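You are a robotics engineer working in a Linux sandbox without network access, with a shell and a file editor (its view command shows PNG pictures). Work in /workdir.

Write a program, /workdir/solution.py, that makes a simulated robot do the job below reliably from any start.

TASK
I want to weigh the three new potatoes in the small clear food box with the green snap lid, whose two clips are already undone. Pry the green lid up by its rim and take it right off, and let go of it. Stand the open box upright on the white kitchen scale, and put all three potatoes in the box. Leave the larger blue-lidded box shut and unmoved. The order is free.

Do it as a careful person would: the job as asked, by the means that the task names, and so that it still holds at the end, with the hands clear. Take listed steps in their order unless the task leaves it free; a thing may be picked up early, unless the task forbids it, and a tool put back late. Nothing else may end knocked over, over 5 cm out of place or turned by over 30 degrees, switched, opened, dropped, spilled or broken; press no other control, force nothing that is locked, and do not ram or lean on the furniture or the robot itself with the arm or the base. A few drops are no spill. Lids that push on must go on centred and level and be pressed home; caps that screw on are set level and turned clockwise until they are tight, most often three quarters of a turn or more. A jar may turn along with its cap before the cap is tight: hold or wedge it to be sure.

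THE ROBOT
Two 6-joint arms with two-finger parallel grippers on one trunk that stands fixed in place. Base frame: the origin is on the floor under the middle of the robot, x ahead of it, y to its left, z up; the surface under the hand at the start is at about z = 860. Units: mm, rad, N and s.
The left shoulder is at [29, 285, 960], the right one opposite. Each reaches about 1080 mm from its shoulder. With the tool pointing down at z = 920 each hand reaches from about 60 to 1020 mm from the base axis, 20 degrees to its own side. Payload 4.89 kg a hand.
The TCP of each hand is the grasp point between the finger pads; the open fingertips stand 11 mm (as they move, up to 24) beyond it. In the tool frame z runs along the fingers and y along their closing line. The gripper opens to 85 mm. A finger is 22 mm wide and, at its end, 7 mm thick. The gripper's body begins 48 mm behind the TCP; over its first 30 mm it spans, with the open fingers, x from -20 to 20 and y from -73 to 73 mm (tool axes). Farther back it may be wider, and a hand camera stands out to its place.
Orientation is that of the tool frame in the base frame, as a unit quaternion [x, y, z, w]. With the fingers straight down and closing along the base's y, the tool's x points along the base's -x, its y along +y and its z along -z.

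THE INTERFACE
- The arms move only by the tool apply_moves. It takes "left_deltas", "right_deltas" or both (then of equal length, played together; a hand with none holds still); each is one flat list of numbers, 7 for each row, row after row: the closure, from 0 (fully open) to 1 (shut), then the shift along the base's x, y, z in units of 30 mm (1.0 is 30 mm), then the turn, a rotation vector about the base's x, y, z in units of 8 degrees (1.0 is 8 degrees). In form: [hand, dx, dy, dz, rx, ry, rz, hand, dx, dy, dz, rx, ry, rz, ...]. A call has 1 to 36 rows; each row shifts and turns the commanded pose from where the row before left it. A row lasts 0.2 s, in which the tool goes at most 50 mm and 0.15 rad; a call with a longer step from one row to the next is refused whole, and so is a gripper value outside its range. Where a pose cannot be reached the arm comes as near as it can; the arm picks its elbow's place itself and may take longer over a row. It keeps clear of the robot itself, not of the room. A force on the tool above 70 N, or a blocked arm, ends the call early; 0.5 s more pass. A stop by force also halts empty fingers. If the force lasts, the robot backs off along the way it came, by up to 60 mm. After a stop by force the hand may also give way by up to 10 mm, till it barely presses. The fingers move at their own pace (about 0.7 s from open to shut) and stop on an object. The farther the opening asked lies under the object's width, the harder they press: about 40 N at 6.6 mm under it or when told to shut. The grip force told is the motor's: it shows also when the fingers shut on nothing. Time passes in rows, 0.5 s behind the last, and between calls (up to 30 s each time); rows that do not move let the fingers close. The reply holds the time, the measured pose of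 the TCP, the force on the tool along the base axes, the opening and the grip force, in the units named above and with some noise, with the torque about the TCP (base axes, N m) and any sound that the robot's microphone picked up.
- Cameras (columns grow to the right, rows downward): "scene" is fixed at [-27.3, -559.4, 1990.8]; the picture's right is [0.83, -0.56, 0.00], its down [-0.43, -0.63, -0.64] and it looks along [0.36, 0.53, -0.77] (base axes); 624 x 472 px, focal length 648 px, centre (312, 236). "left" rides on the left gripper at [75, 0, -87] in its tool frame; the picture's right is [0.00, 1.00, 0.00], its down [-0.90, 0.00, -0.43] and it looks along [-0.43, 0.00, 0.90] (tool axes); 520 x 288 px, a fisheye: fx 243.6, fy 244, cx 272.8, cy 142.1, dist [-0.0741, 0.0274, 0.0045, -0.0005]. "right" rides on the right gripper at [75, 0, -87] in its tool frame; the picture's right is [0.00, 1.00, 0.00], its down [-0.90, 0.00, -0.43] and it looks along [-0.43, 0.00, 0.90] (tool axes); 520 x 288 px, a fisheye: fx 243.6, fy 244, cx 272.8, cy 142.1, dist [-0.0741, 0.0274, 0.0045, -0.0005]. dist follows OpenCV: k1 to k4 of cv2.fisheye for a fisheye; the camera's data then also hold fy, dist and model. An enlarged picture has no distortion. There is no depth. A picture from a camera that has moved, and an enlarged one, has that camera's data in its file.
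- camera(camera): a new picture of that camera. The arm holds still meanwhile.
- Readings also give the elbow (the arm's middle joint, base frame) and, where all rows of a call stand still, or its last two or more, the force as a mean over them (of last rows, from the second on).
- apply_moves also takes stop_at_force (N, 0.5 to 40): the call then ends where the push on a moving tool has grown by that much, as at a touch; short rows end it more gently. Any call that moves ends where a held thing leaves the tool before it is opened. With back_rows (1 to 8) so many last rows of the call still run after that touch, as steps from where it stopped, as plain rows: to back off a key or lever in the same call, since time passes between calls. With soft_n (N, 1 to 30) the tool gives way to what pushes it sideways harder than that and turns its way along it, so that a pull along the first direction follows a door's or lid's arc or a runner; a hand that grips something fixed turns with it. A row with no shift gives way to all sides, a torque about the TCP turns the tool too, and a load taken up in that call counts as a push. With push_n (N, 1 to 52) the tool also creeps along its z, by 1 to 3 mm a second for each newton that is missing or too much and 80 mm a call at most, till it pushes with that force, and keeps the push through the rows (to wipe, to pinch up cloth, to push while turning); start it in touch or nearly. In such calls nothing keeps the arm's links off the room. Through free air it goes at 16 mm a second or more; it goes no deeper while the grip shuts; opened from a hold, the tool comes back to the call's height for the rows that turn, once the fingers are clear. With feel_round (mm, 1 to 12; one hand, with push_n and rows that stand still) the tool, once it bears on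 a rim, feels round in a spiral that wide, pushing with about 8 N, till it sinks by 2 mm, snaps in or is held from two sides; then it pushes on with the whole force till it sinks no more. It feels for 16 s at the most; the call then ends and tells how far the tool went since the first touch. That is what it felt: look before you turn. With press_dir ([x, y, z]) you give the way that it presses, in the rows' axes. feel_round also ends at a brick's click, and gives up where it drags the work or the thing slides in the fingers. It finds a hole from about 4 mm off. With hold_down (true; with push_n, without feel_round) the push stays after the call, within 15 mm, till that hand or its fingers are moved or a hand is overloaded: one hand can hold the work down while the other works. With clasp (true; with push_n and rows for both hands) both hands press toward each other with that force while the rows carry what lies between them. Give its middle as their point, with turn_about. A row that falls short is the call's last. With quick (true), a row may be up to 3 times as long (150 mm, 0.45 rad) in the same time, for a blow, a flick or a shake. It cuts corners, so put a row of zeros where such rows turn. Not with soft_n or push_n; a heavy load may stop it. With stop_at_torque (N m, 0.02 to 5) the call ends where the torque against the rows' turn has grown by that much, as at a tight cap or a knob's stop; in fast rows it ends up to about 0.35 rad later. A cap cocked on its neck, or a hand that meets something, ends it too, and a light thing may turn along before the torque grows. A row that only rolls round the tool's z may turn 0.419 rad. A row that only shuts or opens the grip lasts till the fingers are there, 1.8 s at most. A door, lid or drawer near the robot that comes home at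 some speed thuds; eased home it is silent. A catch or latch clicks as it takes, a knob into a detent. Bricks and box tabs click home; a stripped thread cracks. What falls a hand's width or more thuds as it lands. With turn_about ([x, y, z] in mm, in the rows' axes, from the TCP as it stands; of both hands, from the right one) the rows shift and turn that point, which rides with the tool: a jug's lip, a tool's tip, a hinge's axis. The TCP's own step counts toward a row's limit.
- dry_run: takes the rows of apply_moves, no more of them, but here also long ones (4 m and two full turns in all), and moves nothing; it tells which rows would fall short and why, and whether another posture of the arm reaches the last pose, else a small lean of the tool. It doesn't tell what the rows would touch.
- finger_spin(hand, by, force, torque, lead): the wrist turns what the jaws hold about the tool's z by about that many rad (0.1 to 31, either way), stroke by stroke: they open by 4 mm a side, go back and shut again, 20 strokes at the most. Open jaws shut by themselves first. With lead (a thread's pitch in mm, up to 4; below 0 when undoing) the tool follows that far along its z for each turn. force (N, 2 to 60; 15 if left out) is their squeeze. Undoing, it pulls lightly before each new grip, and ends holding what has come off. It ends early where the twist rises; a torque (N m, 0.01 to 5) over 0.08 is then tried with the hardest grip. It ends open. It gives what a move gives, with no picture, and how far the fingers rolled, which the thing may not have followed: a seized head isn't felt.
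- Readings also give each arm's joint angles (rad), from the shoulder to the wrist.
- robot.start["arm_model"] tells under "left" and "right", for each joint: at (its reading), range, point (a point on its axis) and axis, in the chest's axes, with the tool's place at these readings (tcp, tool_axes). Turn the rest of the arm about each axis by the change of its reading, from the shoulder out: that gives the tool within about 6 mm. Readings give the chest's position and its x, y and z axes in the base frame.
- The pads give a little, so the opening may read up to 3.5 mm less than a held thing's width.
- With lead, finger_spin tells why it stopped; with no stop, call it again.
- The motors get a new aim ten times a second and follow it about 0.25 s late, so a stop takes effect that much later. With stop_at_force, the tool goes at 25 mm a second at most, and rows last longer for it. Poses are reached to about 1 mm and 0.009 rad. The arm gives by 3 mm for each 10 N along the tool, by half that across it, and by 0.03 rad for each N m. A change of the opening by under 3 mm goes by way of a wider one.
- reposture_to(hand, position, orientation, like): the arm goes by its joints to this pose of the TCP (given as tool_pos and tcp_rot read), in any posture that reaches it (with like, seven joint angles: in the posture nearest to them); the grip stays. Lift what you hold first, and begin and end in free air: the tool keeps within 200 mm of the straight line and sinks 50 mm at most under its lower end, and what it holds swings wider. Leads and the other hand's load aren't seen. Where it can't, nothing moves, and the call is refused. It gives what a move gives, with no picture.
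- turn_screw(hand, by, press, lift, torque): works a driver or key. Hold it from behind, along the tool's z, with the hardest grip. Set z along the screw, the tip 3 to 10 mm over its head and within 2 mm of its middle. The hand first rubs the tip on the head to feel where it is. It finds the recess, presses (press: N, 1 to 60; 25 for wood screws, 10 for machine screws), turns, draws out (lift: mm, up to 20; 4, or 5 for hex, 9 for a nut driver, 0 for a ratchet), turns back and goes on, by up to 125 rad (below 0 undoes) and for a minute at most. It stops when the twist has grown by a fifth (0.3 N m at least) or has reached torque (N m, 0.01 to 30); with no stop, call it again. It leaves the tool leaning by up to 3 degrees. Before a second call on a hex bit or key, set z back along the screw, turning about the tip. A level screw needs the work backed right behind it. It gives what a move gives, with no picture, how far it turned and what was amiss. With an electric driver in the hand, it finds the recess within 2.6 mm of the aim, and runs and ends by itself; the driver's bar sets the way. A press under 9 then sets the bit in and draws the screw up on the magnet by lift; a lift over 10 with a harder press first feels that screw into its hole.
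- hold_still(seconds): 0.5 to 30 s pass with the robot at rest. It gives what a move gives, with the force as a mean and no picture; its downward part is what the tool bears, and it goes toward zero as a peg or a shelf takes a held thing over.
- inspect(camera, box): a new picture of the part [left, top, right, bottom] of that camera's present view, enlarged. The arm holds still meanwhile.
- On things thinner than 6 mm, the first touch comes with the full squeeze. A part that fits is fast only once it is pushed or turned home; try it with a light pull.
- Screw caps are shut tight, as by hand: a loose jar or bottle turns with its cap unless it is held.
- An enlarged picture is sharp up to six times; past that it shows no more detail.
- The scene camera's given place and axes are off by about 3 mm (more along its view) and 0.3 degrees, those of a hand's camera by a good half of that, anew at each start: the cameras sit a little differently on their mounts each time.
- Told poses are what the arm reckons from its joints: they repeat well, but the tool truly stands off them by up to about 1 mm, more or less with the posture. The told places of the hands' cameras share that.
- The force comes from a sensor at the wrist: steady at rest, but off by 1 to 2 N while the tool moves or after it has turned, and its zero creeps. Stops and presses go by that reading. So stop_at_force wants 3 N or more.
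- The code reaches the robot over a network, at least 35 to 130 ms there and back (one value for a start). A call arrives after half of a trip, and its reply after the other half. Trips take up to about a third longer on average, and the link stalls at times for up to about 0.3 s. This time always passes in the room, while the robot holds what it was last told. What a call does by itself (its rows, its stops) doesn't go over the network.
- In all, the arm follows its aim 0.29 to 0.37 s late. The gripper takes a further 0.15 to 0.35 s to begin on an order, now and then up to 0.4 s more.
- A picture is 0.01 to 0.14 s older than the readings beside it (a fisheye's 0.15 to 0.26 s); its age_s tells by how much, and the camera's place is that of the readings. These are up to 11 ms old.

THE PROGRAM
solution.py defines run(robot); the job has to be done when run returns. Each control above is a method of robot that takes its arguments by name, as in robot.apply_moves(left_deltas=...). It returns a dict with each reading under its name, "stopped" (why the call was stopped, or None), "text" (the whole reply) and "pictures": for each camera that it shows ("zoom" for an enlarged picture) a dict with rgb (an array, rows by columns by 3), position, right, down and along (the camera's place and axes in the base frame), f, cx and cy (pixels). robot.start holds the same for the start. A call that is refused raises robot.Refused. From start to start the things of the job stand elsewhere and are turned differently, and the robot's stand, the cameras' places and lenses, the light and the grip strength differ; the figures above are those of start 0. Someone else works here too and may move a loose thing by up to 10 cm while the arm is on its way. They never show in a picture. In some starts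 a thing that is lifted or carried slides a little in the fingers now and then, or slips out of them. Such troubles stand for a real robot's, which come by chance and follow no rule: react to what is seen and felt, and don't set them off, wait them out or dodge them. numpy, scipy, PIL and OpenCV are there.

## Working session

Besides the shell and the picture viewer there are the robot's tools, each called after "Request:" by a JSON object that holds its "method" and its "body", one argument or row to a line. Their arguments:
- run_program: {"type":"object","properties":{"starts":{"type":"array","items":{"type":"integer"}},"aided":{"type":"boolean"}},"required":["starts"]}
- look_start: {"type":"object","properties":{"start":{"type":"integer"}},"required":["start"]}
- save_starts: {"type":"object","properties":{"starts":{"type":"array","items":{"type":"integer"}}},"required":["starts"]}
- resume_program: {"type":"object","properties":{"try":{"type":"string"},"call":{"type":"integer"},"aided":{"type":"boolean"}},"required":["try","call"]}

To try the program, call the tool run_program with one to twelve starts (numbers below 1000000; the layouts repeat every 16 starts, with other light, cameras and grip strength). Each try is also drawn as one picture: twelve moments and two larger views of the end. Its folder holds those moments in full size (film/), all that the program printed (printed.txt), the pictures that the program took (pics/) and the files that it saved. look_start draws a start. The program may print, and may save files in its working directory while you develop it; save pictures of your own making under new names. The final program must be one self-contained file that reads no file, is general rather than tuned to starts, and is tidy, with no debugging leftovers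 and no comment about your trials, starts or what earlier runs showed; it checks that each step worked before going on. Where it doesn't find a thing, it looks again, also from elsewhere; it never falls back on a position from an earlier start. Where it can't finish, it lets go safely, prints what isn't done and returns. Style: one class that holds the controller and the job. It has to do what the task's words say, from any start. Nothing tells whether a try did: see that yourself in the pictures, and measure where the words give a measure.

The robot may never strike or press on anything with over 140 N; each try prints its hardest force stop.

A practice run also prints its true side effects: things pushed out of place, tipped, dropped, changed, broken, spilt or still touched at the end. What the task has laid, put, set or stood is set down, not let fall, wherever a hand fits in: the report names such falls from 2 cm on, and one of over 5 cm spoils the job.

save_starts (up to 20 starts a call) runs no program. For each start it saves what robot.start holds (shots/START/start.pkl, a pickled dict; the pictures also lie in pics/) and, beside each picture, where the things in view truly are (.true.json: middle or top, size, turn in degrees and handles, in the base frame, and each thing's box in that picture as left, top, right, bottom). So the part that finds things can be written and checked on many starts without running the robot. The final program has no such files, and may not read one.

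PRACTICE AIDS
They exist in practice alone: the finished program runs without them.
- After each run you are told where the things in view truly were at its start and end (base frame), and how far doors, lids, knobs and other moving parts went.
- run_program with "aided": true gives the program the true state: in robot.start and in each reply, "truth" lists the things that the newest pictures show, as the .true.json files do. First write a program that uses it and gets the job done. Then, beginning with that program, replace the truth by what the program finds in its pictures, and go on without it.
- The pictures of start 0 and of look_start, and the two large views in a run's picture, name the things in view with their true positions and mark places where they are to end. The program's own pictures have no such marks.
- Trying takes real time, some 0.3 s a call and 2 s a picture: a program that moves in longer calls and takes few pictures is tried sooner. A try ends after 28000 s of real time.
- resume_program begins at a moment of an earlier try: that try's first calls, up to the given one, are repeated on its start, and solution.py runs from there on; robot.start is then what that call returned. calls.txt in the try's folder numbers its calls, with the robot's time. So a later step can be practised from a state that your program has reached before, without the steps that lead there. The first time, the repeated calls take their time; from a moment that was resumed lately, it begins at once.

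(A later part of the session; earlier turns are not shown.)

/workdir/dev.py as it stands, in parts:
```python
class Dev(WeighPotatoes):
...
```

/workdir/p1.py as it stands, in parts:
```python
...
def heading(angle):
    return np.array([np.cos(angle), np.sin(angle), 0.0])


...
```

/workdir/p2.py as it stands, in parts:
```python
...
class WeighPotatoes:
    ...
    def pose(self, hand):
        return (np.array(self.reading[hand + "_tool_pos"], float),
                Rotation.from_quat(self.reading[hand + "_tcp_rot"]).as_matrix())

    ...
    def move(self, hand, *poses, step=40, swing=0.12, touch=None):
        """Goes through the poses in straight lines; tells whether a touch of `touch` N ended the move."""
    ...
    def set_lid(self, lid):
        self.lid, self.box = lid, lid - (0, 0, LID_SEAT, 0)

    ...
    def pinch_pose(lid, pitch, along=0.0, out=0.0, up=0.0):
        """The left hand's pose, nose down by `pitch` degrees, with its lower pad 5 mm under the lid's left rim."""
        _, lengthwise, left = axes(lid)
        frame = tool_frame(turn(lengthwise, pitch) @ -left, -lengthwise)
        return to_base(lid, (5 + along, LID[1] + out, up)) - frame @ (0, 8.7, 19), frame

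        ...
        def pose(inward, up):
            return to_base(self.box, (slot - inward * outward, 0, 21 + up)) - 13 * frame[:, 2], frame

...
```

Request:
{"method": "run_program", "body": {
  "starts": [17,18,19,20,21,22,23,24,29,30]
}}

```text
start 17: the program ran to its end; ended at 403 s after 208 calls; force stops 0; side effects: none; picture: runs/025_start17/film.png
truly, at the start (base frame, mm): food box middle [411.0, -178.0, 954.0], turned 173.0 degrees; kitchen scale pan top [588.0, 45.0, 878.0], turned -90.0 degrees; new potato middle [252.0, -100.0, 877.0], turned -18.0 degrees; new potato middle [294.0, 227.0, 877.0], turned 71.0 degrees; new potato middle [292.0, -3.0, 876.0], turned -159.0 degrees; lid middle [411.0, -178.0, 983.0], turned 173.0 degrees; green-lidded food box clip middle [508.0, -190.0, 989.0], turned to 99.9 degrees (shut 0.0, open 100.0); measuring jug middle [535.0, -395.0, 932.0], turned -90.0 degrees; green-lidded food box clip middle [313.0, -166.0, 989.0], turned to 100.0 degrees (shut 0.0, open 100.0); lid middle [402.0, -200.0, 919.0], turned 180.0 degrees; kitchen scale tare button middle [484.0, -10.0, 879.0], slid to -0.0 (shut 0.0, open 2.0); sandwich box clip middle [307.0, -199.0, 912.0], turned to 0.0 degrees (shut 0.0, open 100.0); sandwich box middle [402.0, -200.0, 890.0], turned 180.0 degrees; toaster browning dial middle [601.0, -260.0, 898.0], turned to 100.0 degrees (shut 0.0, open 250.0); toaster lever middle [711.0, -230.0, 986.0], slid to -0.0 (shut 0.0, open 76.0); kitchen scale middle [570.0, 45.0, 869.0], turned -90.0 degrees
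truly, at the end (base frame, mm): food box middle [580.0, 43.0, 908.0], turned 180.0 degrees; kitchen scale pan top [588.0, 45.0, 878.0], turned -90.0 degrees; new potato middle [531.0, 43.0, 899.0], turned -80.0 degrees; food box top [580.0, 43.0, 882.0], turned 180.0 degrees; new potato middle [576.0, 50.0, 899.0], turned -76.0 degrees; new potato middle [617.0, 45.0, 898.0], turned 87.0 degrees; lid middle [329.0, 96.0, 868.0], turned 150.0 degrees; green-lidded food box clip middle [414.0, 47.0, 874.0], turned to 99.3 degrees (shut 0.0, open 100.0); green-lidded food box clip middle [244.0, 145.0, 874.0], turned to 99.3 degrees (shut 0.0, open 100.0); kitchen scale tare button middle [484.0, -10.0, 879.0], slid to -0.0 (shut 0.0, open 2.0); sandwich box clip middle [308.0, -199.0, 912.0], turned to 0.0 degrees (shut 0.0, open 100.0); lid middle [404.0, -200.0, 919.0], turned 179.0 degrees; measuring jug middle [535.0, -395.0, 932.0], turned -90.0 degrees; small plate middle [547.0, -600.0, 876.0], turned -160.0 degrees; sandwich box middle [404.0, -200.0, 890.0], turned 179.0 degrees; small plate middle [548.0, -600.0, 870.0], turned 180.0 degrees
truly, parts that move: green-lidded food box clip turns from 0 (shut) to 100 (open) degrees: 99.9 at the start, 99.9 to 99.9 on the way, 99.9 at the end; green-lidded food box clip turns from 0 (shut) to 100 (open) degrees: 100 at the start, 100 to 100 on the way, 100 at the end; kitchen scale tare button slides from 0 (shut) to 2 (open) mm: -0 at the start, -0 to -0 on the way, -0 at the end; sandwich box clip turns from 0 (shut) to 100 (open) degrees: 0 at the start, 0 to 0 on the way, 0 at the end; toaster browning dial turns from 0 (shut) to 250 (open) degrees: 100 at the start, 100 to 100 on the way, 100 at the end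; toaster lever slides from 0 (shut) to 76 (open) mm: -0 at the start, -0 to -0 on the way, -0 at the end; toaster cancel button slides from 0 (shut) to 2 (open) mm: -0 at the start, -0 to -0 on the way, -0 at the end; tea drawer slides from 0 (shut) to 420 (open) mm: 0 at the start, 0 to 0 on the way, 0 at the end
Setback: the lid is still caught on the box
Setback: the box is no longer where it was seen
Setback: the box is no longer where it was seen
Done: the lid is off, and the box stands on the scale with the three potatoes in it.

start 18: the program ran to its end; ended at 231 s after 119 calls; force stops 0; side effects: none; picture: runs/025_start18/film.png
truly, at the start (base frame, mm): food box middle [450.0, -200.0, 954.0], turned 180.0 degrees; kitchen scale pan top [638.0, 45.0, 878.0], turned -90.0 degrees; new potato middle [275.0, 83.0, 877.0], turned -151.0 degrees; new potato middle [274.0, 226.0, 877.0], turned -45.0 degrees; new potato middle [430.0, 156.0, 876.0], turned -151.0 degrees; green-lidded food box clip middle [548.0, -200.0, 989.0], turned to 100.0 degrees (shut 0.0, open 100.0); lid middle [450.0, -200.0, 983.0], turned 180.0 degrees; green-lidded food box clip middle [352.0, -200.0, 989.0], turned to 100.0 degrees (shut 0.0, open 100.0); lid middle [450.0, -200.0, 919.0], turned 180.0 degrees; sandwich box clip middle [545.0, -200.0, 912.0], turned to 0.0 degrees (shut 0.0, open 100.0); measuring jug middle [585.0, -395.0, 932.0], turned -90.0 degrees; toaster lever middle [761.0, -230.0, 986.0], slid to -0.0 (shut 0.0, open 76.0); sandwich box clip middle [355.0, -200.0, 912.0], turned to 0.0 degrees (shut 0.0, open 100.0); sandwich box middle [450.0, -200.0, 890.0], turned 180.0 degrees; toaster browning dial middle [651.0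, -260.0, 898.0], turned to 100.0 degrees (shut 0.0, open 250.0); toaster cancel button middle [655.0, -200.0, 898.0], slid to -0.0 (shut 0.0, open 2.0)
truly, at the end (base frame, mm): food box middle [646.0, 43.0, 908.0], turned -180.0 degrees; kitchen scale pan top [638.0, 45.0, 878.0], turned -90.0 degrees; new potato middle [604.0, 42.0, 899.0], turned 101.0 degrees; food box top [646.0, 43.0, 882.0], turned -180.0 degrees; new potato middle [649.0, 48.0, 899.0], turned -69.0 degrees; new potato middle [688.0, 43.0, 898.0], turned 83.0 degrees; green-lidded food box clip middle [400.0, 224.0, 874.0], turned to 99.6 degrees (shut 0.0, open 100.0); kitchen scale tare button middle [534.0, -10.0, 879.0], slid to -0.0 (shut 0.0, open 2.0); sandwich box clip middle [355.0, -200.0, 912.0], turned to 0.0 degrees (shut 0.0, open 100.0); lid middle [450.0, -200.0, 919.0], turned 180.0 degrees; measuring jug middle [585.0, -395.0, 932.0], turned -90.0 degrees; sandwich box middle [450.0, -200.0, 890.0], turned 180.0 degrees; kitchen scale middle [620.0, 45.0, 869.0], turned -90.0 degrees; lid middle [374.0, 319.0, 868.0], turned 105.0 degrees; small plate middle [597.0, -600.0, 876.0], turned -160.0 degrees; small plate middle [598.0, -600.0, 870.0], turned 180.0 degrees
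truly, parts that move: green-lidded food box clip turns from 0 (shut) to 100 (open) degrees: 100 at the start, 99.9 to 100 on the way, 99.9 at the end; green-lidded food box clip turns from 0 (shut) to 100 (open) degrees: 100 at the start, 99.9 to 100 on the way, 99.9 at the end; sandwich box clip turns from 0 (shut) to 100 (open) degrees: 0 at the start, 0 to 0 on the way, 0 at the end; toaster lever slides from 0 (shut) to 76 (open) mm: -0 at the start, -0 to -0 on the way, -0 at the end; sandwich box clip turns from 0 (shut) to 100 (open) degrees: 0 at the start, 0 to 0 on the way, 0 at the end; toaster browning dial turns from 0 (shut) to 250 (open) degrees: 100 at the start, 100 to 100 on the way, 100 at the end; toaster cancel button slides from 0 (shut) to 2 (open) mm: -0 at the start, -0 to -0 on the way, -0 at the end; kitchen scale tare button slides from 0 (shut) to 2 (open) mm: -0 at the start, -0 to -0 on the way, -0 at the end
Done: the lid is off, and the box stands on the scale with the three potatoes in it.

start 19: the program ran to its end; ended at 225 s after 123 calls; force stops 0; side effects: none; picture: runs/025_start19/film.png
truly, at the start (base frame, mm): food box middle [500.0, -100.0, 954.0], turned 180.0 degrees; kitchen scale pan top [688.0, 145.0, 878.0], turned -90.0 degrees; new potato middle [348.0, -73.0, 877.0], turned 26.0 degrees; new potato middle [463.0, 189.0, 877.0], turned 57.0 degrees; new potato middle [410.0, 300.0, 876.0], turned -163.0 degrees; green-lidded food box clip middle [402.0, -100.0, 989.0], turned to 100.0 degrees (shut 0.0, open 100.0); lid middle [500.0, -100.0, 983.0], turned 180.0 degrees; sandwich box clip middle [405.0, -100.0, 912.0], turned to 0.0 degrees (shut 0.0, open 100.0); green-lidded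 food box clip middle [598.0, -100.0, 989.0], turned to 100.0 degrees (shut 0.0, open 100.0); lid middle [500.0, -100.0, 919.0], turned 180.0 degrees; sandwich box middle [500.0, -100.0, 890.0], turned 180.0 degrees; kitchen scale tare button middle [584.0, 90.0, 879.0], slid to -0.0 (shut 0.0, open 2.0); kitchen scale middle [670.0, 145.0, 869.0], turned -90.0 degrees
truly, at the end (base frame, mm): food box middle [687.0, 151.0, 908.0], turned -178.0 degrees; kitchen scale pan top [688.0, 145.0, 878.0], turned -90.0 degrees; new potato middle [674.0, 150.0, 899.0], turned -85.0 degrees; food box top [687.0, 151.0, 882.0], turned -178.0 degrees; new potato middle [725.0, 156.0, 899.0], turned -77.0 degrees; new potato middle [636.0, 150.0, 898.0], turned 83.0 degrees; kitchen scale tare button middle [584.0, 90.0, 879.0], slid to -0.0 (shut 0.0, open 2.0); sandwich box clip middle [405.0, -100.0, 912.0], turned to 0.0 degrees (shut 0.0, open 100.0); lid middle [500.0, -100.0, 919.0], turned 180.0 degrees; green-lidded food box clip middle [531.0, 370.0, 874.0], turned to 99.5 degrees (shut 0.0, open 100.0); sandwich box middle [500.0, -100.0, 890.0], turned 180.0 degrees; lid middle [446.0, 419.0, 868.0], turned 150.0 degrees; kitchen scale middle [670.0, 145.0, 869.0], turned -90.0 degrees; green-lidded food box clip middle [361.0, 468.0, 874.0], turned to 99.5 degrees (shut 0.0, open 100.0)
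truly, parts that move: green-lidded food box clip turns from 0 (shut) to 100 (open) degrees: 100 at the start, 100 to 100 on the way, 100 at the end; sandwich box clip turns from 0 (shut) to 100 (open) degrees: 0 at the start, 0 to 0 on the way, 0 at the end; green-lidded food box clip turns from 0 (shut) to 100 (open) degrees: 100 at the start, 100 to 100 on the way, 100 at the end; kitchen scale tare button slides from 0 (shut) to 2 (open) mm: -0 at the start, -0 to -0 on the way, -0 at the end; toaster cancel button slides from 0 (shut) to 2 (open) mm: -0 at the start, -0 to -0 on the way, -0 at the end; toaster browning dial turns from 0 (shut) to 250 (open) degrees: 100 at the start, 100 to 100 on the way, 100 at the end; toaster lever slides from 0 (shut) to 76 (open) mm: -0 at the start, -0 to -0 on the way, -0 at the end; sandwich box clip turns from 0 (shut) to 100 (open) degrees: 0 at the start, 0 to 0 on the way, 0 at the end
Done: the lid is off, and the box stands on the scale with the three potatoes in it.

start 20: the program ran to its end; ended at 215 s after 119 calls; force stops 0; side effects: none; picture: runs/025_start20/film.png
truly, at the start (base frame, mm): food box middle [500.0, -100.0, 954.0], turned -180.0 degrees; kitchen scale pan top [688.0, 145.0, 878.0], turned -90.0 degrees; new potato middle [358.0, -68.0, 877.0], turned -123.0 degrees; food box top [500.0, -100.0, 928.0], turned -180.0 degrees; new potato middle [436.0, 256.0, 877.0], turned 95.0 degrees; new potato middle [332.0, 252.0, 876.0], turned -145.0 degrees; green-lidded food box clip middle [402.0, -100.0, 989.0], turned to 100.0 degrees (shut 0.0, open 100.0); lid middle [500.0, -100.0, 983.0], turned -180.0 degrees; sandwich box clip middle [405.0, -100.0,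 912.0], turned to 0.0 degrees (shut 0.0, open 100.0); green-lidded food box clip middle [598.0, -100.0, 989.0], turned to 100.0 degrees (shut 0.0, open 100.0); lid middle [500.0, -100.0, 919.0], turned -180.0 degrees; sandwich box middle [500.0, -100.0, 890.0], turned -180.0 degrees; sandwich box clip middle [595.0, -100.0, 912.0], turned to 0.0 degrees (shut 0.0, open 100.0)
truly, at the end (base frame, mm): food box middle [690.0, 145.0, 908.0], turned 180.0 degrees; kitchen scale pan top [688.0, 145.0, 878.0], turned -90.0 degrees; new potato middle [689.0, 140.0, 899.0], turned 129.0 degrees; food box top [690.0, 145.0, 882.0], turned 180.0 degrees; new potato middle [732.0, 142.0, 899.0], turned -81.0 degrees; new potato middle [646.0, 145.0, 898.0], turned 86.0 degrees; kitchen scale tare button middle [584.0, 90.0, 879.0], slid to -0.0 (shut 0.0, open 2.0); sandwich box clip middle [405.0, -100.0, 912.0], turned to 0.0 degrees (shut 0.0, open 100.0); lid middle [500.0, -100.0, 919.0], turned 180.0 degrees; green-lidded food box clip middle [531.0, 337.0, 874.0], turned to 99.6 degrees (shut 0.0, open 100.0); lid middle [446.0, 386.0, 868.0], turned 150.0 degrees; sandwich box middle [500.0, -100.0, 890.0], turned 180.0 degrees; kitchen scale middle [670.0, 145.0, 869.0], turned -90.0 degrees; sandwich box clip middle [595.0, -100.0, 912.0], turned to 0.0 degrees (shut 0.0, open 100.0); green-lidded food box clip middle [361.0, 435.0, 874.0], turned to 99.6 degrees (shut 0.0, open 100.0)
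truly, parts that move: green-lidded food box clip turns from 0 (shut) to 100 (open) degrees: 100 at the start, 100 to 100 on the way, 100 at the end; sandwich box clip turns from 0 (shut) to 100 (open) degrees: 0 at the start, 0 to 0 on the way, 0 at the end; green-lidded food box clip turns from 0 (shut) to 100 (open) degrees: 100 at the start, 100 to 100 on the way, 100 at the end; sandwich box clip turns from 0 (shut) to 100 (open) degrees: 0 at the start, 0 to 0 on the way, 0 at the end; kitchen scale tare button slides from 0 (shut) to 2 (open) mm: -0 at the start, -0 to -0 on the way, -0 at the end; toaster browning dial turns from 0 (shut) to 250 (open) degrees: 100 at the start, 100 to 100 on the way, 100 at the end; green-lidded food box clip turns from 0 (shut) to 100 (open) degrees: 100 at the start, 99.9 to 100 on the way, 99.9 at the end; green-lidded food box clip turns from 0 (shut) to 100 (open) degrees: 100 at the start, 99.9 to 100 on the way, 99.9 at the end
Done: the lid is off, and the box stands on the scale with the three potatoes in it.

start 21: the program ran to its end; ended at 210 s after 118 calls; force stops 0; side effects: none; picture: runs/025_start21/film.png
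truly, at the start (base frame, mm): food box middle [400.0, -150.0, 954.0], turned -180.0 degrees; kitchen scale pan top [588.0, 95.0, 878.0], turned -90.0 degrees; new potato middle [408.0, 250.0, 877.0], turned 40.0 degrees; new potato middle [313.0, 269.0, 877.0], turned -134.0 degrees; new potato middle [299.0, 131.0, 876.0], turned -158.0 degrees; green-lidded food box clip middle [302.0, -150.0, 989.0], turned to 100.0 degrees (shut 0.0, open 100.0); lid middle [400.0, -150.0, 983.0], turned -180.0 degrees; green-lidded food box clip middle [498.0, -150.0, 989.0], turned to 100.0 degrees (shut 0.0, open 100.0); lid middle [400.0, -150.0, 919.0], turned -180.0 degrees; sandwich box clip middle [305.0, -150.0, 912.0], turned to 0.0 degrees (shut 0.0, open 100.0); sandwich box clip middle [495.0, -150.0, 912.0], turned to 0.0 degrees (shut 0.0, open 100.0); sandwich box middle [400.0, -150.0, 890.0], turned -180.0 degrees; measuring jug middle [535.0, -345.0, 932.0], turned -90.0 degrees
truly, at the end (base frame, mm): food box middle [584.0, 89.0, 908.0], turned 175.0 degrees; kitchen scale pan top [590.0, 95.0, 878.0], turned -91.0 degrees; new potato middle [622.0, 87.0, 899.0], turned -88.0 degrees; food box top [584.0, 89.0, 882.0], turned 175.0 degrees; new potato middle [585.0, 98.0, 900.0], turned 101.0 degrees; new potato middle [543.0, 96.0, 898.0], turned 39.0 degrees; green-lidded food box clip middle [277.0, 64.0, 874.0], turned to 99.4 degrees (shut 0.0, open 100.0); lid middle [362.0, 15.0, 868.0], turned 150.0 degrees; kitchen scale tare button middle [485.0, 42.0, 879.0], slid to -0.0 (shut 0.0, open 2.0); green-lidded food box clip middle [447.0, -35.0, 874.0], turned to 99.5 degrees (shut 0.0, open 100.0); sandwich box clip middle [305.0, -150.0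, 912.0], turned to 0.0 degrees (shut 0.0, open 100.0); lid middle [400.0, -150.0, 919.0], turned 180.0 degrees; measuring jug middle [535.0, -345.0, 932.0], turned -90.0 degrees; small plate middle [547.0, -550.0, 876.0], turned -160.0 degrees; sandwich box middle [400.0, -150.0, 890.0], turned 180.0 degrees; small plate middle [548.0, -550.0, 870.0], turned 180.0 degrees
truly, parts that move: green-lidded food box clip turns from 0 (shut) to 100 (open) degrees: 100 at the start, 100 to 100 on the way, 100 at the end; green-lidded food box clip turns from 0 (shut) to 100 (open) degrees: 100 at the start, 100 to 100 on the way, 100 at the end; sandwich box clip turns from 0 (shut) to 100 (open) degrees: 0 at the start, 0 to 0 on the way, 0 at the end; sandwich box clip turns from 0 (shut) to 100 (open) degrees: 0 at the start, 0 to 0 on the way, 0 at the end; kitchen scale tare button slides from 0 (shut) to 2 (open) mm: -0 at the start, -0 to -0 on the way, -0 at the end; toaster cancel button slides from 0 (shut) to 2 (open) mm: -0 at the start, -0 to -0 on the way, -0 at the end; toaster browning dial turns from 0 (shut) to 250 (open) degrees: 100 at the start, 100 to 100 on the way, 100 at the end; green-lidded food box clip turns from 0 (shut) to 100 (open) degrees: 100 at the start, 99.9 to 100 on the way, 99.9 at the end
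Done: the lid is off, and the box stands on the scale with the three potatoes in it.

start 22: the program ran to its end; ended at 217 s after 119 calls; force stops 0; side effects: none; picture: runs/025_start22/film.png
truly, at the start (base frame, mm): food box middle [500.0, -150.0, 954.0], turned 180.0 degrees; kitchen scale pan top [688.0, 95.0, 878.0], turned -90.0 degrees; new potato middle [489.0, 161.0, 877.0], turned -24.0 degrees; new potato middle [433.0, 377.0, 877.0], turned 67.0 degrees; new potato middle [329.0, 121.0, 876.0], turned -34.0 degrees; lid middle [500.0, -150.0, 983.0], turned 180.0 degrees; green-lidded food box clip middle [598.0, -150.0, 989.0], turned to 100.0 degrees (shut 0.0, open 100.0); green-lidded food box clip middle [402.0, -150.0, 989.0], turned to 100.0 degrees (shut 0.0, open 100.0); lid middle [500.0, -150.0, 919.0], turned 180.0 degrees; sandwich box clip middle [595.0, -150.0, 912.0], turned to 0.0 degrees (shut 0.0, open 100.0); sandwich box clip middle [405.0, -150.0, 912.0], turned to 0.0 degrees (shut 0.0, open 100.0); measuring jug middle [635.0, -345.0, 932.0], turned -90.0 degrees; sandwich box middle [500.0, -150.0, 890.0], turned 180.0 degrees; toaster browning dial middle [701.0, -210.0, 898.0], turned to 100.0 degrees (shut 0.0, open 250.0); toaster lever middle [811.0, -180.0, 986.0], slid to -0.0 (shut 0.0, open 76.0); toaster middle [842.0, -180.0, 955.0], turned -90.0 degrees
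truly, at the end (base frame, mm): food box middle [694.0, 99.0, 908.0], turned -180.0 degrees; kitchen scale pan top [688.0, 95.0, 878.0], turned -90.0 degrees; new potato middle [741.0, 107.0, 899.0], turned -62.0 degrees; food box top [694.0, 99.0, 882.0], turned -180.0 degrees; new potato middle [699.0, 103.0, 899.0], turned -72.0 degrees; new potato middle [649.0, 100.0, 898.0], turned -91.0 degrees; green-lidded food box clip middle [410.0, 152.0, 874.0], turned to 99.6 degrees (shut 0.0, open 100.0); lid middle [385.0, 246.0, 868.0], turned 105.0 degrees; kitchen scale tare button middle [584.0, 40.0, 879.0], slid to -0.0 (shut 0.0, open 2.0); sandwich box clip middle [405.0, -150.0, 912.0], turned to 0.0 degrees (shut 0.0, open 100.0); lid middle [500.0, -150.0, 919.0], turned 180.0 degrees; green-lidded food box clip middle [359.0, 341.0, 874.0], turned to 99.6 degrees (shut 0.0, open 100.0); sandwich box middle [500.0, -150.0, 890.0], turned 180.0 degrees; kitchen scale middle [670.0, 95.0, 869.0], turned -90.0 degrees; sandwich box clip middle [595.0, -150.0, 912.0], turned to 0.0 degrees (shut 0.0, open 100.0); measuring jug middle [635.0, -345.0, 932.0], turned -90.0 degrees
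truly, parts that move: green-lidded food box clip turns from 0 (shut) to 100 (open) degrees: 100 at the start, 100 to 100 on the way, 100 at the end; green-lidded food box clip turns from 0 (shut) to 100 (open) degrees: 100 at the start, 100 to 100 on the way, 100 at the end; sandwich box clip turns from 0 (shut) to 100 (open) degrees: 0 at the start, 0 to 0 on the way, 0 at the end; sandwich box clip turns from 0 (shut) to 100 (open) degrees: 0 at the start, 0 to 0 on the way, 0 at the end; toaster browning dial turns from 0 (shut) to 250 (open) degrees: 100 at the start, 100 to 100 on the way, 100 at the end; toaster lever slides from 0 (shut) to 76 (open) mm: -0 at the start, -0 to -0 on the way, -0 at the end; kitchen scale tare button slides from 0 (shut) to 2 (open) mm: -0 at the start, -0 to -0 on the way, -0 at the end; green-lidded food box clip turns from 0 (shut) to 100 (open) degrees: 100 at the start, 100 to 100 on the way, 100 at the end
Done: the lid is off, and the box stands on the scale with the three potatoes in it.

start 23: the program ran to its end; ended at 215 s after 118 calls; force stops 0; side effects: none; picture: runs/025_start23/film.png
truly, at the start (base frame, mm): food box middle [500.0, -100.0, 954.0], turned 180.0 degrees; kitchen scale pan top [688.0, 145.0, 878.0], turned -90.0 degrees; new potato middle [423.0, 162.0, 877.0], turned 37.0 degrees; new potato middle [510.0, 322.0, 877.0], turned -172.0 degrees; new potato middle [324.0, 200.0, 876.0], turned -15.0 degrees; green-lidded food box clip middle [402.0, -100.0, 989.0], turned to 100.0 degrees (shut 0.0, open 100.0); lid middle [500.0, -100.0, 983.0], turned 180.0 degrees; sandwich box clip middle [405.0, -100.0, 912.0], turned to 0.0 degrees (shut 0.0, open 100.0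); green-lidded food box clip middle [598.0, -100.0, 989.0], turned to 100.0 degrees (shut 0.0, open 100.0); lid middle [500.0, -100.0, 919.0], turned 180.0 degrees; sandwich box middle [500.0, -100.0, 890.0], turned 180.0 degrees; sandwich box clip middle [595.0, -100.0, 912.0], turned to 0.0 degrees (shut 0.0, open 100.0)
truly, at the end (base frame, mm): food box middle [685.0, 149.0, 908.0], turned -177.0 degrees; kitchen scale pan top [688.0, 145.0, 878.0], turned -90.0 degrees; new potato middle [639.0, 145.0, 899.0], turned -83.0 degrees; food box top [685.0, 149.0, 882.0], turned -177.0 degrees; new potato middle [729.0, 143.0, 899.0], turned 97.0 degrees; new potato middle [686.0, 146.0, 898.0], turned -117.0 degrees; kitchen scale tare button middle [584.0, 90.0, 879.0], slid to -0.0 (shut 0.0, open 2.0); sandwich box clip middle [405.0, -100.0, 912.0], turned to 0.0 degrees (shut 0.0, open 100.0); lid middle [500.0, -100.0, 919.0], turned 180.0 degrees; green-lidded food box clip middle [468.0, 382.0, 874.0], turned to 99.6 degrees (shut 0.0, open 100.0); sandwich box middle [500.0, -100.0, 890.0], turned 180.0 degrees; kitchen scale middle [670.0, 145.0, 869.0], turned -90.0 degrees; sandwich box clip middle [595.0, -100.0, 912.0], turned to 0.0 degrees (shut 0.0, open 100.0); lid middle [399.0, 452.0, 868.0], turned 135.0 degrees
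truly, parts that move: green-lidded food box clip turns from 0 (shut) to 100 (open) degrees: 100 at the start, 99.9 to 100 on the way, 99.9 at the end; sandwich box clip turns from 0 (shut) to 100 (open) degrees: 0 at the start, 0 to 0 on the way, 0 at the end; green-lidded food box clip turns from 0 (shut) to 100 (open) degrees: 100 at the start, 99.9 to 100 on the way, 99.9 at the end; sandwich box clip turns from 0 (shut) to 100 (open) degrees: 0 at the start, 0 to 0 on the way, 0 at the end; kitchen scale tare button slides from 0 (shut) to 2 (open) mm: -0 at the start, -0 to -0 on the way, -0 at the end; toaster browning dial turns from 0 (shut) to 250 (open) degrees: 100 at the start, 100 to 100 on the way, 100 at the end; toaster lever slides from 0 (shut) to 76 (open) mm: -0 at the start, -0 to -0 on the way, -0 at the end; green-lidded food box clip turns from 0 (shut) to 100 (open) degrees: 99.9 at the start, 99.9 to 99.9 on the way, 99.9 at the end
Done: the lid is off, and the box stands on the scale with the three potatoes in it.

start 24: the program ran to its end; ended at 599 s after 353 calls; force stops 0; side effects: none; picture: runs/025_start24/film.png
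truly, at the start (base frame, mm): food box middle [400.0, -100.0, 954.0], turned 180.0 degrees; kitchen scale pan top [588.0, 145.0, 878.0], turned -90.0 degrees; new potato middle [242.0, -27.0, 877.0], turned 144.0 degrees; new potato middle [236.0, 165.0, 877.0], turned -40.0 degrees; new potato middle [383.0, 230.0, 876.0], turned -104.0 degrees; lid middle [400.0, -100.0, 983.0], turned 180.0 degrees; green-lidded food box clip middle [302.0, -100.0, 989.0], turned to 100.0 degrees (shut 0.0, open 100.0); green-lidded food box clip middle [498.0, -100.0, 989.0], turned to 100.0 degrees (shut 0.0, open 100.0); lid middle [400.0, -100.0, 919.0], turned 180.0 degrees; sandwich box clip middle [305.0, -100.0, 912.0], turned to 0.0 degrees (shut 0.0, open 100.0); sandwich box clip middle [495.0, -100.0, 912.0], turned to 0.0 degrees (shut 0.0, open 100.0); sandwich box middle [400.0, -100.0, 890.0], turned 180.0 degrees; measuring jug middle [535.0, -295.0, 932.0], turned -90.0 degrees
truly, at the end (base frame, mm): food box middle [405.0, -103.0, 954.0], turned -179.0 degrees; kitchen scale pan top [588.0, 145.0, 878.0], turned -90.0 degrees; new potato middle [242.0, -27.0, 877.0], turned 144.0 degrees; food box top [405.0, -103.0, 928.0], turned -179.0 degrees; new potato middle [236.0, 165.0, 877.0], turned -40.0 degrees; new potato middle [383.0, 230.0, 876.0], turned -104.0 degrees; lid middle [405.0, -103.0, 983.0], turned -179.0 degrees; kitchen scale tare button middle [484.0, 90.0, 879.0], slid to -0.0 (shut 0.0, open 2.0); green-lidded food box clip middle [503.0, -102.0, 988.0], turned to 98.1 degrees (shut 0.0, open 100.0); green-lidded food box clip middle [307.0, -105.0, 988.0], turned to 98.1 degrees (shut 0.0, open 100.0); lid middle [400.0, -100.0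, 919.0], turned 180.0 degrees; sandwich box clip middle [495.0, -100.0, 912.0], turned to 0.0 degrees (shut 0.0, open 100.0); kitchen scale middle [570.0, 145.0, 869.0], turned -90.0 degrees; sandwich box middle [400.0, -100.0, 890.0], turned 180.0 degrees; sandwich box clip middle [305.0, -100.0, 912.0], turned to 0.0 degrees (shut 0.0, open 100.0); rice jar lid middle [735.0, 25.0, 1002.0], turned 180.0 degrees
truly, parts that move: green-lidded food box clip turns from 0 (shut) to 100 (open) degrees: 100 at the start, 99.9 to 100 on the way, 99.9 at the end; green-lidded food box clip turns from 0 (shut) to 100 (open) degrees: 100 at the start, 99.9 to 100 on the way, 99.9 at the end; sandwich box clip turns from 0 (shut) to 100 (open) degrees: 0 at the start, 0 to 0 on the way, 0 at the end; sandwich box clip turns from 0 (shut) to 100 (open) degrees: 0 at the start, 0 to 0 on the way, 0 at the end; kitchen scale tare button slides from 0 (shut) to 2 (open) mm: -0 at the start, -0 to -0 on the way, -0 at the end; toaster browning dial turns from 0 (shut) to 250 (open) degrees: 100 at the start, 100 to 100 on the way, 100 at the end; toaster lever slides from 0 (shut) to 76 (open) mm: -0 at the start, -0 to -0 on the way, -0 at the end; green-lidded food box clip turns from 0 (shut) to 100 (open) degrees: 99.9 at the start, 99.9 to 99.9 on the way, 99.9 at the end
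Setback: the lid is still caught on the box
Setback: the lid is still caught on the box
Setback: the lid is still caught on the box
Setback: the lid is still caught on the box
Setback: the lid is still caught on the box
Setback: the lid is still caught on the box
Setback: the lid is still caught on the box
Setback: the lid is still caught on the box
Not done: taking the lid off; standing the box on the scale; putting all three potatoes in the box

start 29: the program ran to its end; ended at 219 s after 119 calls; force stops 0; side effects: none; picture: runs/025_start29/film.png
truly, at the start (base frame, mm): food box middle [500.0, -200.0, 954.0], turned 180.0 degrees; kitchen scale pan top [688.0, 45.0, 878.0], turned -90.0 degrees; new potato middle [443.0, -7.0, 877.0], turned -150.0 degrees; new potato middle [412.0, 193.0, 877.0], turned -37.0 degrees; new potato middle [638.0, -130.0, 876.0], turned -126.0 degrees; green-lidded food box clip middle [402.0, -200.0, 989.0], turned to 100.0 degrees (shut 0.0, open 100.0); lid middle [500.0, -200.0, 983.0], turned 180.0 degrees; green-lidded food box clip middle [598.0, -200.0, 989.0], turned to 100.0 degrees (shut 0.0, open 100.0); sandwich box clip middle [405.0, -200.0, 912.0], turned to 0.0 degrees (shut 0.0, open 100.0); lid middle [500.0, -200.0, 919.0], turned 180.0 degrees; sandwich box middle [500.0, -200.0, 890.0], turned 180.0 degrees; sandwich box clip middle [595.0, -200.0, 912.0], turned to 0.0 degrees (shut 0.0, open 100.0)
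truly, at the end (base frame, mm): food box middle [686.0, 48.0, 908.0], turned -178.0 degrees; kitchen scale pan top [688.0, 45.0, 878.0], turned -90.0 degrees; new potato middle [638.0, 42.0, 899.0], turned 105.0 degrees; food box top [686.0, 48.0, 882.0], turned -178.0 degrees; new potato middle [683.0, 52.0, 899.0], turned -75.0 degrees; new potato middle [730.0, 50.0, 898.0], turned 91.0 degrees; kitchen scale tare button middle [584.0, -10.0, 879.0], slid to -0.0 (shut 0.0, open 2.0); sandwich box clip middle [405.0, -200.0, 912.0], turned to 0.0 degrees (shut 0.0, open 100.0); lid middle [500.0, -200.0, 919.0], turned 180.0 degrees; green-lidded food box clip middle [532.0, 258.0, 874.0], turned to 99.6 degrees (shut 0.0, open 100.0); sandwich box middle [500.0, -200.0, 890.0], turned 180.0 degrees; lid middle [446.0, 306.0, 868.0], turned 151.0 degrees; kitchen scale middle [670.0, 45.0, 869.0], turned -90.0 degrees; sandwich box clip middle [595.0, -200.0, 912.0], turned to 0.0 degrees (shut 0.0, open 100.0); measuring jug middle [635.0, -395.0, 932.0], turned -90.0 degrees; green-lidded food box clip middle [361.0, 354.0, 874.0], turned to 99.6 degrees (shut 0.0, open 100.0)
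truly, parts that move: green-lidded food box clip turns from 0 (shut) to 100 (open) degrees: 100 at the start, 100 to 100 on the way, 100 at the end; green-lidded food box clip turns from 0 (shut) to 100 (open) degrees: 100 at the start, 100 to 100 on the way, 100 at the end; sandwich box clip turns from 0 (shut) to 100 (open) degrees: 0 at the start, 0 to 0 on the way, 0 at the end; sandwich box clip turns from 0 (shut) to 100 (open) degrees: 0 at the start, 0 to 0 on the way, 0 at the end; kitchen scale tare button slides from 0 (shut) to 2 (open) mm: -0 at the start, -0 to -0 on the way, -0 at the end; toaster browning dial turns from 0 (shut) to 250 (open) degrees: 100 at the start, 100 to 100 on the way, 100 at the end; toaster lever slides from 0 (shut) to 76 (open) mm: -0 at the start, -0 to -0 on the way, -0 at the end; green-lidded food box clip turns from 0 (shut) to 100 (open) degrees: 100 at the start, 99.9 to 100 on the way, 99.9 at the end
Done: the lid is off, and the box stands on the scale with the three potatoes in it.

start 30: the program ran to its end; ended at 218 s after 120 calls; force stops 0; side effects: none; picture: runs/025_start30/film.png
truly, at the start (base frame, mm): food box middle [500.0, -200.0, 954.0], turned -180.0 degrees; kitchen scale pan top [688.0, 45.0, 878.0], turned -90.0 degrees; new potato middle [374.0, 37.0, 877.0], turned -30.0 degrees; new potato middle [513.0, 162.0, 877.0], turned 71.0 degrees; new potato middle [441.0, 200.0, 876.0], turned -168.0 degrees; green-lidded food box clip middle [402.0, -200.0, 989.0], turned to 100.0 degrees (shut 0.0, open 100.0); lid middle [500.0, -200.0, 983.0], turned -180.0 degrees; sandwich box clip middle [405.0, -200.0, 912.0], turned to 0.0 degrees (shut 0.0, open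 100.0); green-lidded food box clip middle [598.0, -200.0, 989.0], turned to 100.0 degrees (shut 0.0, open 100.0); lid middle [500.0, -200.0, 919.0], turned -180.0 degrees; sandwich box middle [500.0, -200.0, 890.0], turned -180.0 degrees
truly, at the end (base frame, mm): food box middle [690.0, 43.0, 908.0], turned 180.0 degrees; kitchen scale pan top [688.0, 45.0, 878.0], turned -90.0 degrees; new potato middle [691.0, 41.0, 899.0], turned -89.0 degrees; food box top [690.0, 43.0, 882.0], turned 180.0 degrees; new potato middle [733.0, 41.0, 899.0], turned -83.0 degrees; new potato middle [645.0, 42.0, 898.0], turned 78.0 degrees; kitchen scale tare button middle [584.0, -10.0, 879.0], slid to -0.0 (shut 0.0, open 2.0); sandwich box clip middle [405.0, -200.0, 912.0], turned to 0.0 degrees (shut 0.0, open 100.0); lid middle [500.0, -200.0, 919.0], turned -180.0 degrees; sandwich box middle [500.0, -200.0, 890.0], turned -180.0 degrees; green-lidded food box clip middle [531.0, 281.0, 874.0], turned to 99.6 degrees (shut 0.0, open 100.0); kitchen scale middle [670.0, 45.0, 869.0], turned -90.0 degrees; sandwich box clip middle [595.0, -200.0, 912.0], turned to 0.0 degrees (shut 0.0, open 100.0); lid middle [446.0, 330.0, 868.0], turned 150.0 degrees; measuring jug middle [635.0, -395.0, 932.0], turned -90.0 degrees
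truly, parts that move: green-lidded food box clip turns from 0 (shut) to 100 (open) degrees: 100 at the start, 99.9 to 100 on the way, 99.9 at the end; sandwich box clip turns from 0 (shut) to 100 (open) degrees: 0 at the start, 0 to 0 on the way, 0 at the end; green-lidded food box clip turns from 0 (shut) to 100 (open) degrees: 100 at the start, 99.9 to 100 on the way, 99.9 at the end; kitchen scale tare button slides from 0 (shut) to 2 (open) mm: -0 at the start, -0 to -0 on the way, -0 at the end; sandwich box clip turns from 0 (shut) to 100 (open) degrees: 0 at the start, 0 to 0 on the way, 0 at the end; sandwich box clip turns from 0 (shut) to 100 (open) degrees: 0 at the start, 0 to 0 on the way, 0 at the end; toaster cancel button slides from 0 (shut) to 2 (open) mm: -0 at the start, -0 to -0 on the way, -0 at the end; toaster browning dial turns from 0 (shut) to 250 (open) degrees: 100 at the start, 100 to 100 on the way, 100 at the end
Done: the lid is off, and the box stands on the scale with the three potatoes in it.
```

```bash
cd /workdir && grep -nE "pinch_rim|pry|>>>|fit_lid" runs/025_start24/log.txt | cut -c1-130 | sed -n 1,50p; echo; for s in 17 18 19 20 21 22 23 29 30; do echo "== $s"; grep -E " pry " runs/025_start$s/log.txt | head -5| sed 's/pry mv l//' | cut -c1-90; done
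```

```text
2:     fit_lid ([402,-100,975,0] 0.96)
6:     fit_lid ([401,-100,975,0] 0.98)
18:     fit_lid ([403,-96,975,-0] 0.98)
21:     fit_lid ([401,-97,975,-0] 0.95)
25:     fit_lid ([402,-97,975,-0] 0.99)
26:26 pinch_rim mv l 442,94,1129 F -0.4,0.7,-0.3 w 85.3 RF 0.1,-0.9,0.5   
27:29 pinch_rim repo l 407,-7.3,1093 F -0.8,-0.5,0.6 w 85.3 RF -0.2,0.3,0.6   
28:31 pinch_rim mv l 406,-9.1,991 F -0.2,0.3,0.8 w 31.9 RF -0.3,0.0,0.3   
29:32 pinch_rim mv l 407,-32,987 F -0.9,0.0,0.1 w 31.9 RF 0.0,-0.1,0.2   
30:33 pinch_rim mv l 406,-38,987 F -0.3,0.2,0.2 w 31.9 RF -0.3,-0.1,0.5   
31:34 pinch_rim mv l 407,-40,987 F 0.0,0.1,0.4 w 31.9 RF -0.2,-0.2,0.3   
32:35 pinch_rim mv l 407,-41,987 F 0.6,1.0,-0.2 w 31.9 RF -0.4,-1.0,0.5   
33:36 pinch_rim mv l 407,-43,987 F -0.2,4.6,0.1 w 32.5 RF 0.1,-4.4,0.7   
34:37 pinch_rim mv l 407,-35,987 F -0.1,-0.4,0.4 w 31.9 RF -0.3,0.1,0.7   
35:39 pinch_rim mv l 407,-35,986 F -0.4,-0.3,-0.1 w 17.7 RF 0.0,-0.4,0.7   
36:40 pry mv l 406,-35,992 F 0.6,1.6,-0.1 w 17.7 RF -0.4,-1.8,0.1 pop  
37:42 pry mv l 407,-32,985 F 0.0,-0.9,-1.5 w 16.8 RF 0.1,0.0,1.1   
38:44 pry mv l 406,-27.7,985 F -0.5,-11.2,-0.5 w 16.8 RF 0.4,10.7,0.8   
39:46 pry mv l 407,-33,989 F -0.4,0.2,3.6 w 16.8 RF 0.9,-0.9,0.3   
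40:>>> Setback: the lid is still caught on the box
53:     fit_lid ([394,-103,975,1] 0.74)
56:     fit_lid ([400,-101,975,1] 0.97)
60:     fit_lid ([401,-101,975,0] 0.98)
72:     fit_lid ([402,-97,975,-0] 0.97)
75:     fit_lid ([400,-97,975,-0] 0.94)
79:     fit_lid ([402,-98,975,0] 0.98)
80:99 pinch_rim mv l 441,95,1129 F -0.1,-0.3,0.8 w 31.6 RF -0.9,-0.2,-0.1   
81:102 pinch_rim repo l 407,-6.9,1094 F -0.8,0.3,-0.3 w 31.6 RF 0.5,-0.1,0.1   
82:103 pinch_rim mv l 406,-8.8,991 F -0.8,0.2,0.9 w 31.6 RF -0.1,-0.1,0.3   
83:105 pinch_rim mv l 406,-32,987 F -0.7,0.4,0.0 w 31.6 RF -0.1,-0.4,0.0   
84:106 pinch_rim mv l 406,-37,987 F 0.1,-0.3,0.3 w 31.6 RF -0.4,-0.7,0.3   
85:107 pinch_rim mv l 407,-40,987 F 0.0,-0.6,0.8 w 31.6 RF 0.2,-0.4,0.2   
86:108 pinch_rim mv l 406,-42,987 F -0.5,1.3,0.1 w 31.6 RF -0.1,-1.2,0.3   
87:109 pinch_rim mv l 406,-43,987 F -0.5,3.6,0.6 w 31.9 RF 0.4,-3.3,-0.2   
88:110 pinch_rim mv l 406,-36,987 F 0.1,-0.5,0.2 w 31.6 RF 0.1,-0.2,-0.2   
89:111 pinch_rim mv l 406,-36,987 F -0.1,-0.4,0.5 w 17.7 RF 0.2,-0.1,-0.1   
90:113 pry mv l 406,-37,992 F -0.5,-1.4,-2.7 w 17.7 RF 0.2,1.0,1.6   
91:114 pry mv l 406,-37,993 F -0.7,-1.3,-5.7 w 17.7 RF 0.6,0.6,4.1   
92:115 pry mv l 406,-37,996 F 0.0,2.5,-5.9 w 17.7 RF -0.1,-2.5,5.2   
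93:116 pry mv l 406,-38,998 F 0.5,3.1,-8.2 w 18.0 RF -1.3,-2.9,6.5   
94:118 pry mv l 407,-33,986 F 0.0,1.5,3.6 w 16.8 RF -0.4,-3.0,1.7   
95:120 pry mv l 406,-28.6,986 F 0.8,-9.3,1.1 w 16.8 RF -0.5,7.2,2.0   
96:122 pry mv l 407,-34,989 F 0.0,3.4,1.5 w 16.8 RF -0.2,-2.9,1.0   
97:>>> Setback: the lid is still caught on the box
110:     fit_lid ([395,-104,975,1] 0.72)
113:     fit_lid ([400,-100,975,0] 0.97)
117:     fit_lid ([402,-101,975,0] 0.98)
129:     fit_lid ([404,-98,975,-0] 0.98)
132:     fit_lid ([401,-97,975,0] 0.95)
136:     fit_lid ([402,-98,975,-0] 0.98)

== 17
39  423,-115,992 F 1.7,0.1,2.8 w 17.7 RF 0.2,0.0,0.1 pop  
41  424,-112,985 F 2.5,-0.5,0.6 w 16.8 RF -0.2,0.3,0.5   
42  424,-108,985 F 0.7,-10.6,0.1 w 16.8 RF 1.7,10.4,0.4   
44  424,-114,990 F 2.7,0.2,5.5 w 17.2 RF 0.0,1.1,-0.5   
106  424,-115,992 F 2.2,-0.4,1.1 w 17.7 RF -0.6,0.3,0.2 pop  
== 18
42  458,-135,992 F 0.1,3.4,1.3 w 17.7 RF 0.4,0.0,1.1 pop  
44  457,-133,985 F 0.1,2.9,1.6 w 17.7 RF -0.5,0.4,0.5   
45  458,-124,986 F 0.0,3.4,3.2 w 17.7 RF 0.4,0.1,-0.2   
47  457,-112,999 F -0.4,3.4,2.4 w 17.7 RF 0.1,-0.1,0.0   
49  487,-113,1053 F -0.4,3.5,2.7 w 17.7 RF 0.1,0.0,0.1   
== 19
44  509,-40,992 F 1.8,-1.7,-2.8 w 17.6 RF 0.3,0.2,1.0 pop  
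46  509,-37,986 F 2.6,-2.0,-3.6 w 17.2 RF 0.5,0.4,1.5   
47  508,-29.1,985 F 1.9,-2.6,-1.8 w 17.2 RF 0.3,-0.4,0.0   
49  509,-17.4,998 F 2.2,-2.0,-2.6 w 16.8 RF -0.1,0.3,-0.2   
50  539,-17.6,1053 F 2.4,-1.3,-1.9 w 16.8 RF 0.0,0.4,-0.1   
== 20
38  504,-36,992 F -4.4,0.7,-2.0 w 17.6 RF -1.0,-0.2,0.4 pop  
40  504,-33,985 F -4.5,0.0,-2.2 w 17.3 RF -1.1,-0.8,0.5   
42  505,-25.0,985 F -4.8,-0.2,-1.6 w 17.3 RF -0.4,-0.4,-0.3   
43  505,-13.3,998 F -4.9,-0.1,-1.9 w 17.3 RF -0.7,-0.1,-0.3   
45  535,-13.5,1053 F -4.5,-0.3,-1.9 w 17.3 RF -0.5,-0.4,-0.7   
== 21
37  406,-84,992 F 1.2,4.6,-1.5 w 17.7 RF -0.7,-1.1,2.5 pop  
39  406,-81,986 F -0.5,2.9,-0.7 w 17.7 RF -0.1,-0.8,2.8   
40  406,-73,985 F 0.6,1.5,-0.2 w 17.7 RF 0.1,-0.5,2.1   
42  406,-61,999 F -0.1,1.1,1.0 w 16.7 RF -0.1,1.0,2.5   
44  436,-62,1054 F 0.2,2.6,-0.9 w 16.7 RF 0.3,-0.2,2.7   
== 22
39  507,-86,992 F 0.6,-1.5,-1.1 w 17.6 RF -0.8,-1.6,0.2 pop  
41  508,-83,986 F -0.2,-2.8,-1.4 w 17.6 RF -0.5,-0.9,-0.1   
42  508,-75,985 F 0.1,-3.4,0.0 w 17.6 RF 0.2,-0.7,-0.2   
44  508,-63,998 F -0.3,-3.3,-0.5 w 17.6 RF -0.1,-0.6,-0.1   
45  538,-63,1054 F -0.1,-3.0,-0.6 w 17.6 RF 0.1,-0.3,-0.5   
== 23
37  501,-35,992 F -2.9,3.2,-0.7 w 17.6 RF -0.1,-0.4,0.3 pop  
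39  501,-32,986 F -4.7,2.8,0.0 w 17.6 RF -0.5,0.0,-0.1   
40  501,-24.2,986 F -4.0,2.8,0.2 w 17.6 RF 0.4,0.3,-0.4   
42  502,-12.9,999 F -4.4,2.7,0.2 w 17.6 RF 0.4,-0.1,0.0   
43  531,-12.3,1054 F -4.3,2.4,-0.1 w 17.6 RF 0.2,-0.2,-0.3   
== 29
40  505,-137,992 F 1.4,1.9,-2.4 w 17.6 RF 0.3,-0.7,0.0 pop  
42  505,-133,986 F 1.3,-0.3,-4.4 w 17.2 RF -0.9,1.5,0.9   
44  505,-125,985 F 2.2,-0.3,-3.2 w 17.2 RF -1.4,0.7,0.6   
45  504,-114,999 F 1.9,-0.1,-2.5 w 17.2 RF -1.1,0.8,0.7   
47  536,-114,1054 F 1.6,0.1,-3.4 w 17.2 RF 0.5,1.0,-0.7   
== 30
38  505,-135,992 F -5.2,3.0,-1.6 w 17.6 RF 0.1,-0.1,-0.5 pop  
40  505,-132,986 F -6.4,2.7,-1.5 w 17.6 RF 0.4,0.2,-0.2   
41  504,-124,985 F -6.0,2.4,-1.1 w 17.6 RF -0.2,0.1,-0.3   
42  504,-112,998 F -6.0,2.4,-1.1 w 17.6 RF 0.1,-0.2,-0.3   
44  535,-113,1054 F -6.3,3.0,-1.1 w 17.6 RF -0.5,0.0,-0.2   
```

```bash
cd /workdir && sed -n 20,32p runs/025_start24/calls.txt | cut -c1-160; cat lg.sh; sed -n 1,60p head.py | cut -c1-220
```

```text
20 33.2 s apply_moves
21 34.1 s apply_moves
22 35.0 s apply_moves
23 35.9 s apply_moves
24 37.2 s apply_moves
25 38.8 s apply_moves
26 40.3 s apply_moves
27 42.5 s apply_moves
28 43.8 s apply_moves
29 45.9 s apply_moves
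30 47.4 s apply_moves
31 49.1 s apply_moves
32 50.5 s apply_moves
sed 's/ |  scale/ | S/; s/RF \[[^]]*\]//; s/potato/p/g; s/, /,/g; s/  */ /g' runs/$1/log.txt | cut -c1-190
import numpy as np, cv2, pickle
from scipy.spatial.transform import Rotation
UP=np.array([0,0,1.])
def heading(a): return np.array([np.cos(a),np.sin(a),0.])
def frame(z,x):
    z=np.array(z,float);z/=np.linalg.norm(z);x=np.array(x,float);x-=z*(x@z);x/=np.linalg.norm(x)
    return np.stack([x,np.cross(z,x),z],1)
def turn(axis,deg): return Rotation.from_rotvec(np.array(axis)*np.radians(deg)).as_matrix()
def down(a=0.): return frame(-UP,-heading(a))
def fold(a): return (a+np.pi/2)%np.pi-np.pi/2
class J:
    def __init__(s,robot):
        s.r=robot;s.st=robot.start;s.aim={h:s.pose(h) for h in('left','right')};s.w={'left':85,'right':85};s.n=0;s.T=robot.start.get('truth')
    def pose(s,h): return np.array(s.st[h+'_tool_pos'],float),Rotation.from_quat(s.st[h+'_tcp_rot']).as_matrix()
    def log(s,h,tag):
        st=s.st;print(f"{st['clock']:6.1f} {tag:10s}",h[0],st[h+'_tool_pos'],'F',st[h+'_ft_force'],'w',st[h+'_grip_width'],st[h+'_grip_force'],np.round(st[h+'_joint angles'],2)[4:],'RF',st['right_ft_force'],st.get('heard
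    def path(s,h,pts,w=None,step=40,ang=.12,tag='',**kw):
        if w is not None:s.w[h]=w
        p0,R0=s.aim[h];rows=[]
        for p,R in pts:
            p=p0 if p is None else np.array(p,float);R=R0 if R is None else R
            rv=Rotation.from_matrix(R@R0.T).as_rotvec()
            n=int(max(1,np.ceil(np.linalg.norm(p-p0)/step),np.ceil(np.linalg.norm(rv)/ang)))
            rows+=[[1-s.w[h]/85,*((p-p0)/n/30),*(np.degrees(rv)/n/8)]]*n;p0,R0=p,R
        s.aim[h]=(p0,R0)
        for i in range(0,len(rows),36):
            s.st=s.r.apply_moves(**{h+'_deltas':np.ravel(rows[i:i+36]).tolist()},**kw)
            if s.st['stopped']: s.aim[h]=s.pose(h);break
        s.log(h,tag)
        if np.linalg.norm(s.pose(h)[0]-s.aim[h][0])>9: print(s.st['text']);raise RuntimeError('short')
        return s.st['stopped']
    def move(s,h,p=None,R=None,**kw): return s.path(h,[(p,R)],**kw)
    def look(s,c,tag):
        r=s.r.camera(camera=c);s.T=r['truth'];pic=r['pictures'][c];pic['truth']=s.T;pic['w']=s.st.get(c+'_grip_width')
        pickle.dump(pic,open(f'd{s.n:02d}_{tag}.pkl','wb'));s.n+=1
        print('       look',tag,' | '.join(f"{t['name'][-6:]} {[int(x) for x in t['centre']]} {int(t['yaw'])}/{t['tilt']}" for t in s.T if 'tilt' in t and (t['name'] in('food box','new potato','kitchen scale') or t['name
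    def get(s,name): return [(np.array(t['centre']),fold(np.radians(t['yaw'])),t) for t in s.T if t['name']==name and 'tilt' in t]
    def box(s):
        g=s.get('food box')
        if g:
            c,a,t=g[0];c[2]=t['foot_top_z'][0];s.b=(c,heading(a),heading(a+np.pi/2),a)
        return s.b
```

```bash
cd /workdir && cat > x0.py <<'E'

def held(job):
    job.width={'left':0,'right':0}
    p,R=job.pose('left');a=np.arctan2(-R[1,0],-R[0,0])
    o=p+R@(0,8.7,19)-5*heading(a)-49*heading(a+np.pi/2);job.set_lid(np.append(o,a))
def snap(job,tag,cam='right',box=None):
    import pickle
    r=job.robot.camera(camera=cam) if box is None else job.robot.inspect(camera=cam,box=box)
    v=r['pictures'][cam if box is None else 'zoom'];job.k=getattr(job,'k',-1)+1
    pickle.dump(v,open(f'x{job.k:02d}_{tag}.pkl','wb'))
    print('   snap',tag,' | '.join(f"{t['name'][-6:]} {t['centre']} {t['yaw']}/{t['tilt']} {t['foot_top_z']}" for t in r.get('truth',[]) if 'tilt' in t and (t['name']=='food box' or t['name']=='lid' and t['size'][0]<180)),file=Dev.logf,flush=True)
E
cat > x1.py <<'E'
def experiment(job):
    held(job);P=lambda *a,**k:job.pinch_pose(job.lid,*a,**k);B=[160,60,390,220]
    snap(job,'grip',box=B)
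    job.move('left',P(12.9,up=4.5),step=1.5);snap(job,'pop',box=B)
    job.move('left',P(10,up=4),P(4,up=3.8),step=3,swing=.06);snap(job,'p4',box=B)
    job.move('left',P(-4,up=3.5),step=3,swing=.06);snap(job,'m4',box=B)
    job.move('left',P(-10,up=3.5),step=3,swing=.06);snap(job,'m10',box=B)
    job.move('left',P(-10,up=3.5,out=8),step=3,swing=.06);snap(job,'out8',box=B)
E
cat p1.py p2.py dev.py x0.py x1.py > solution.py
```

```text
(no output)
```

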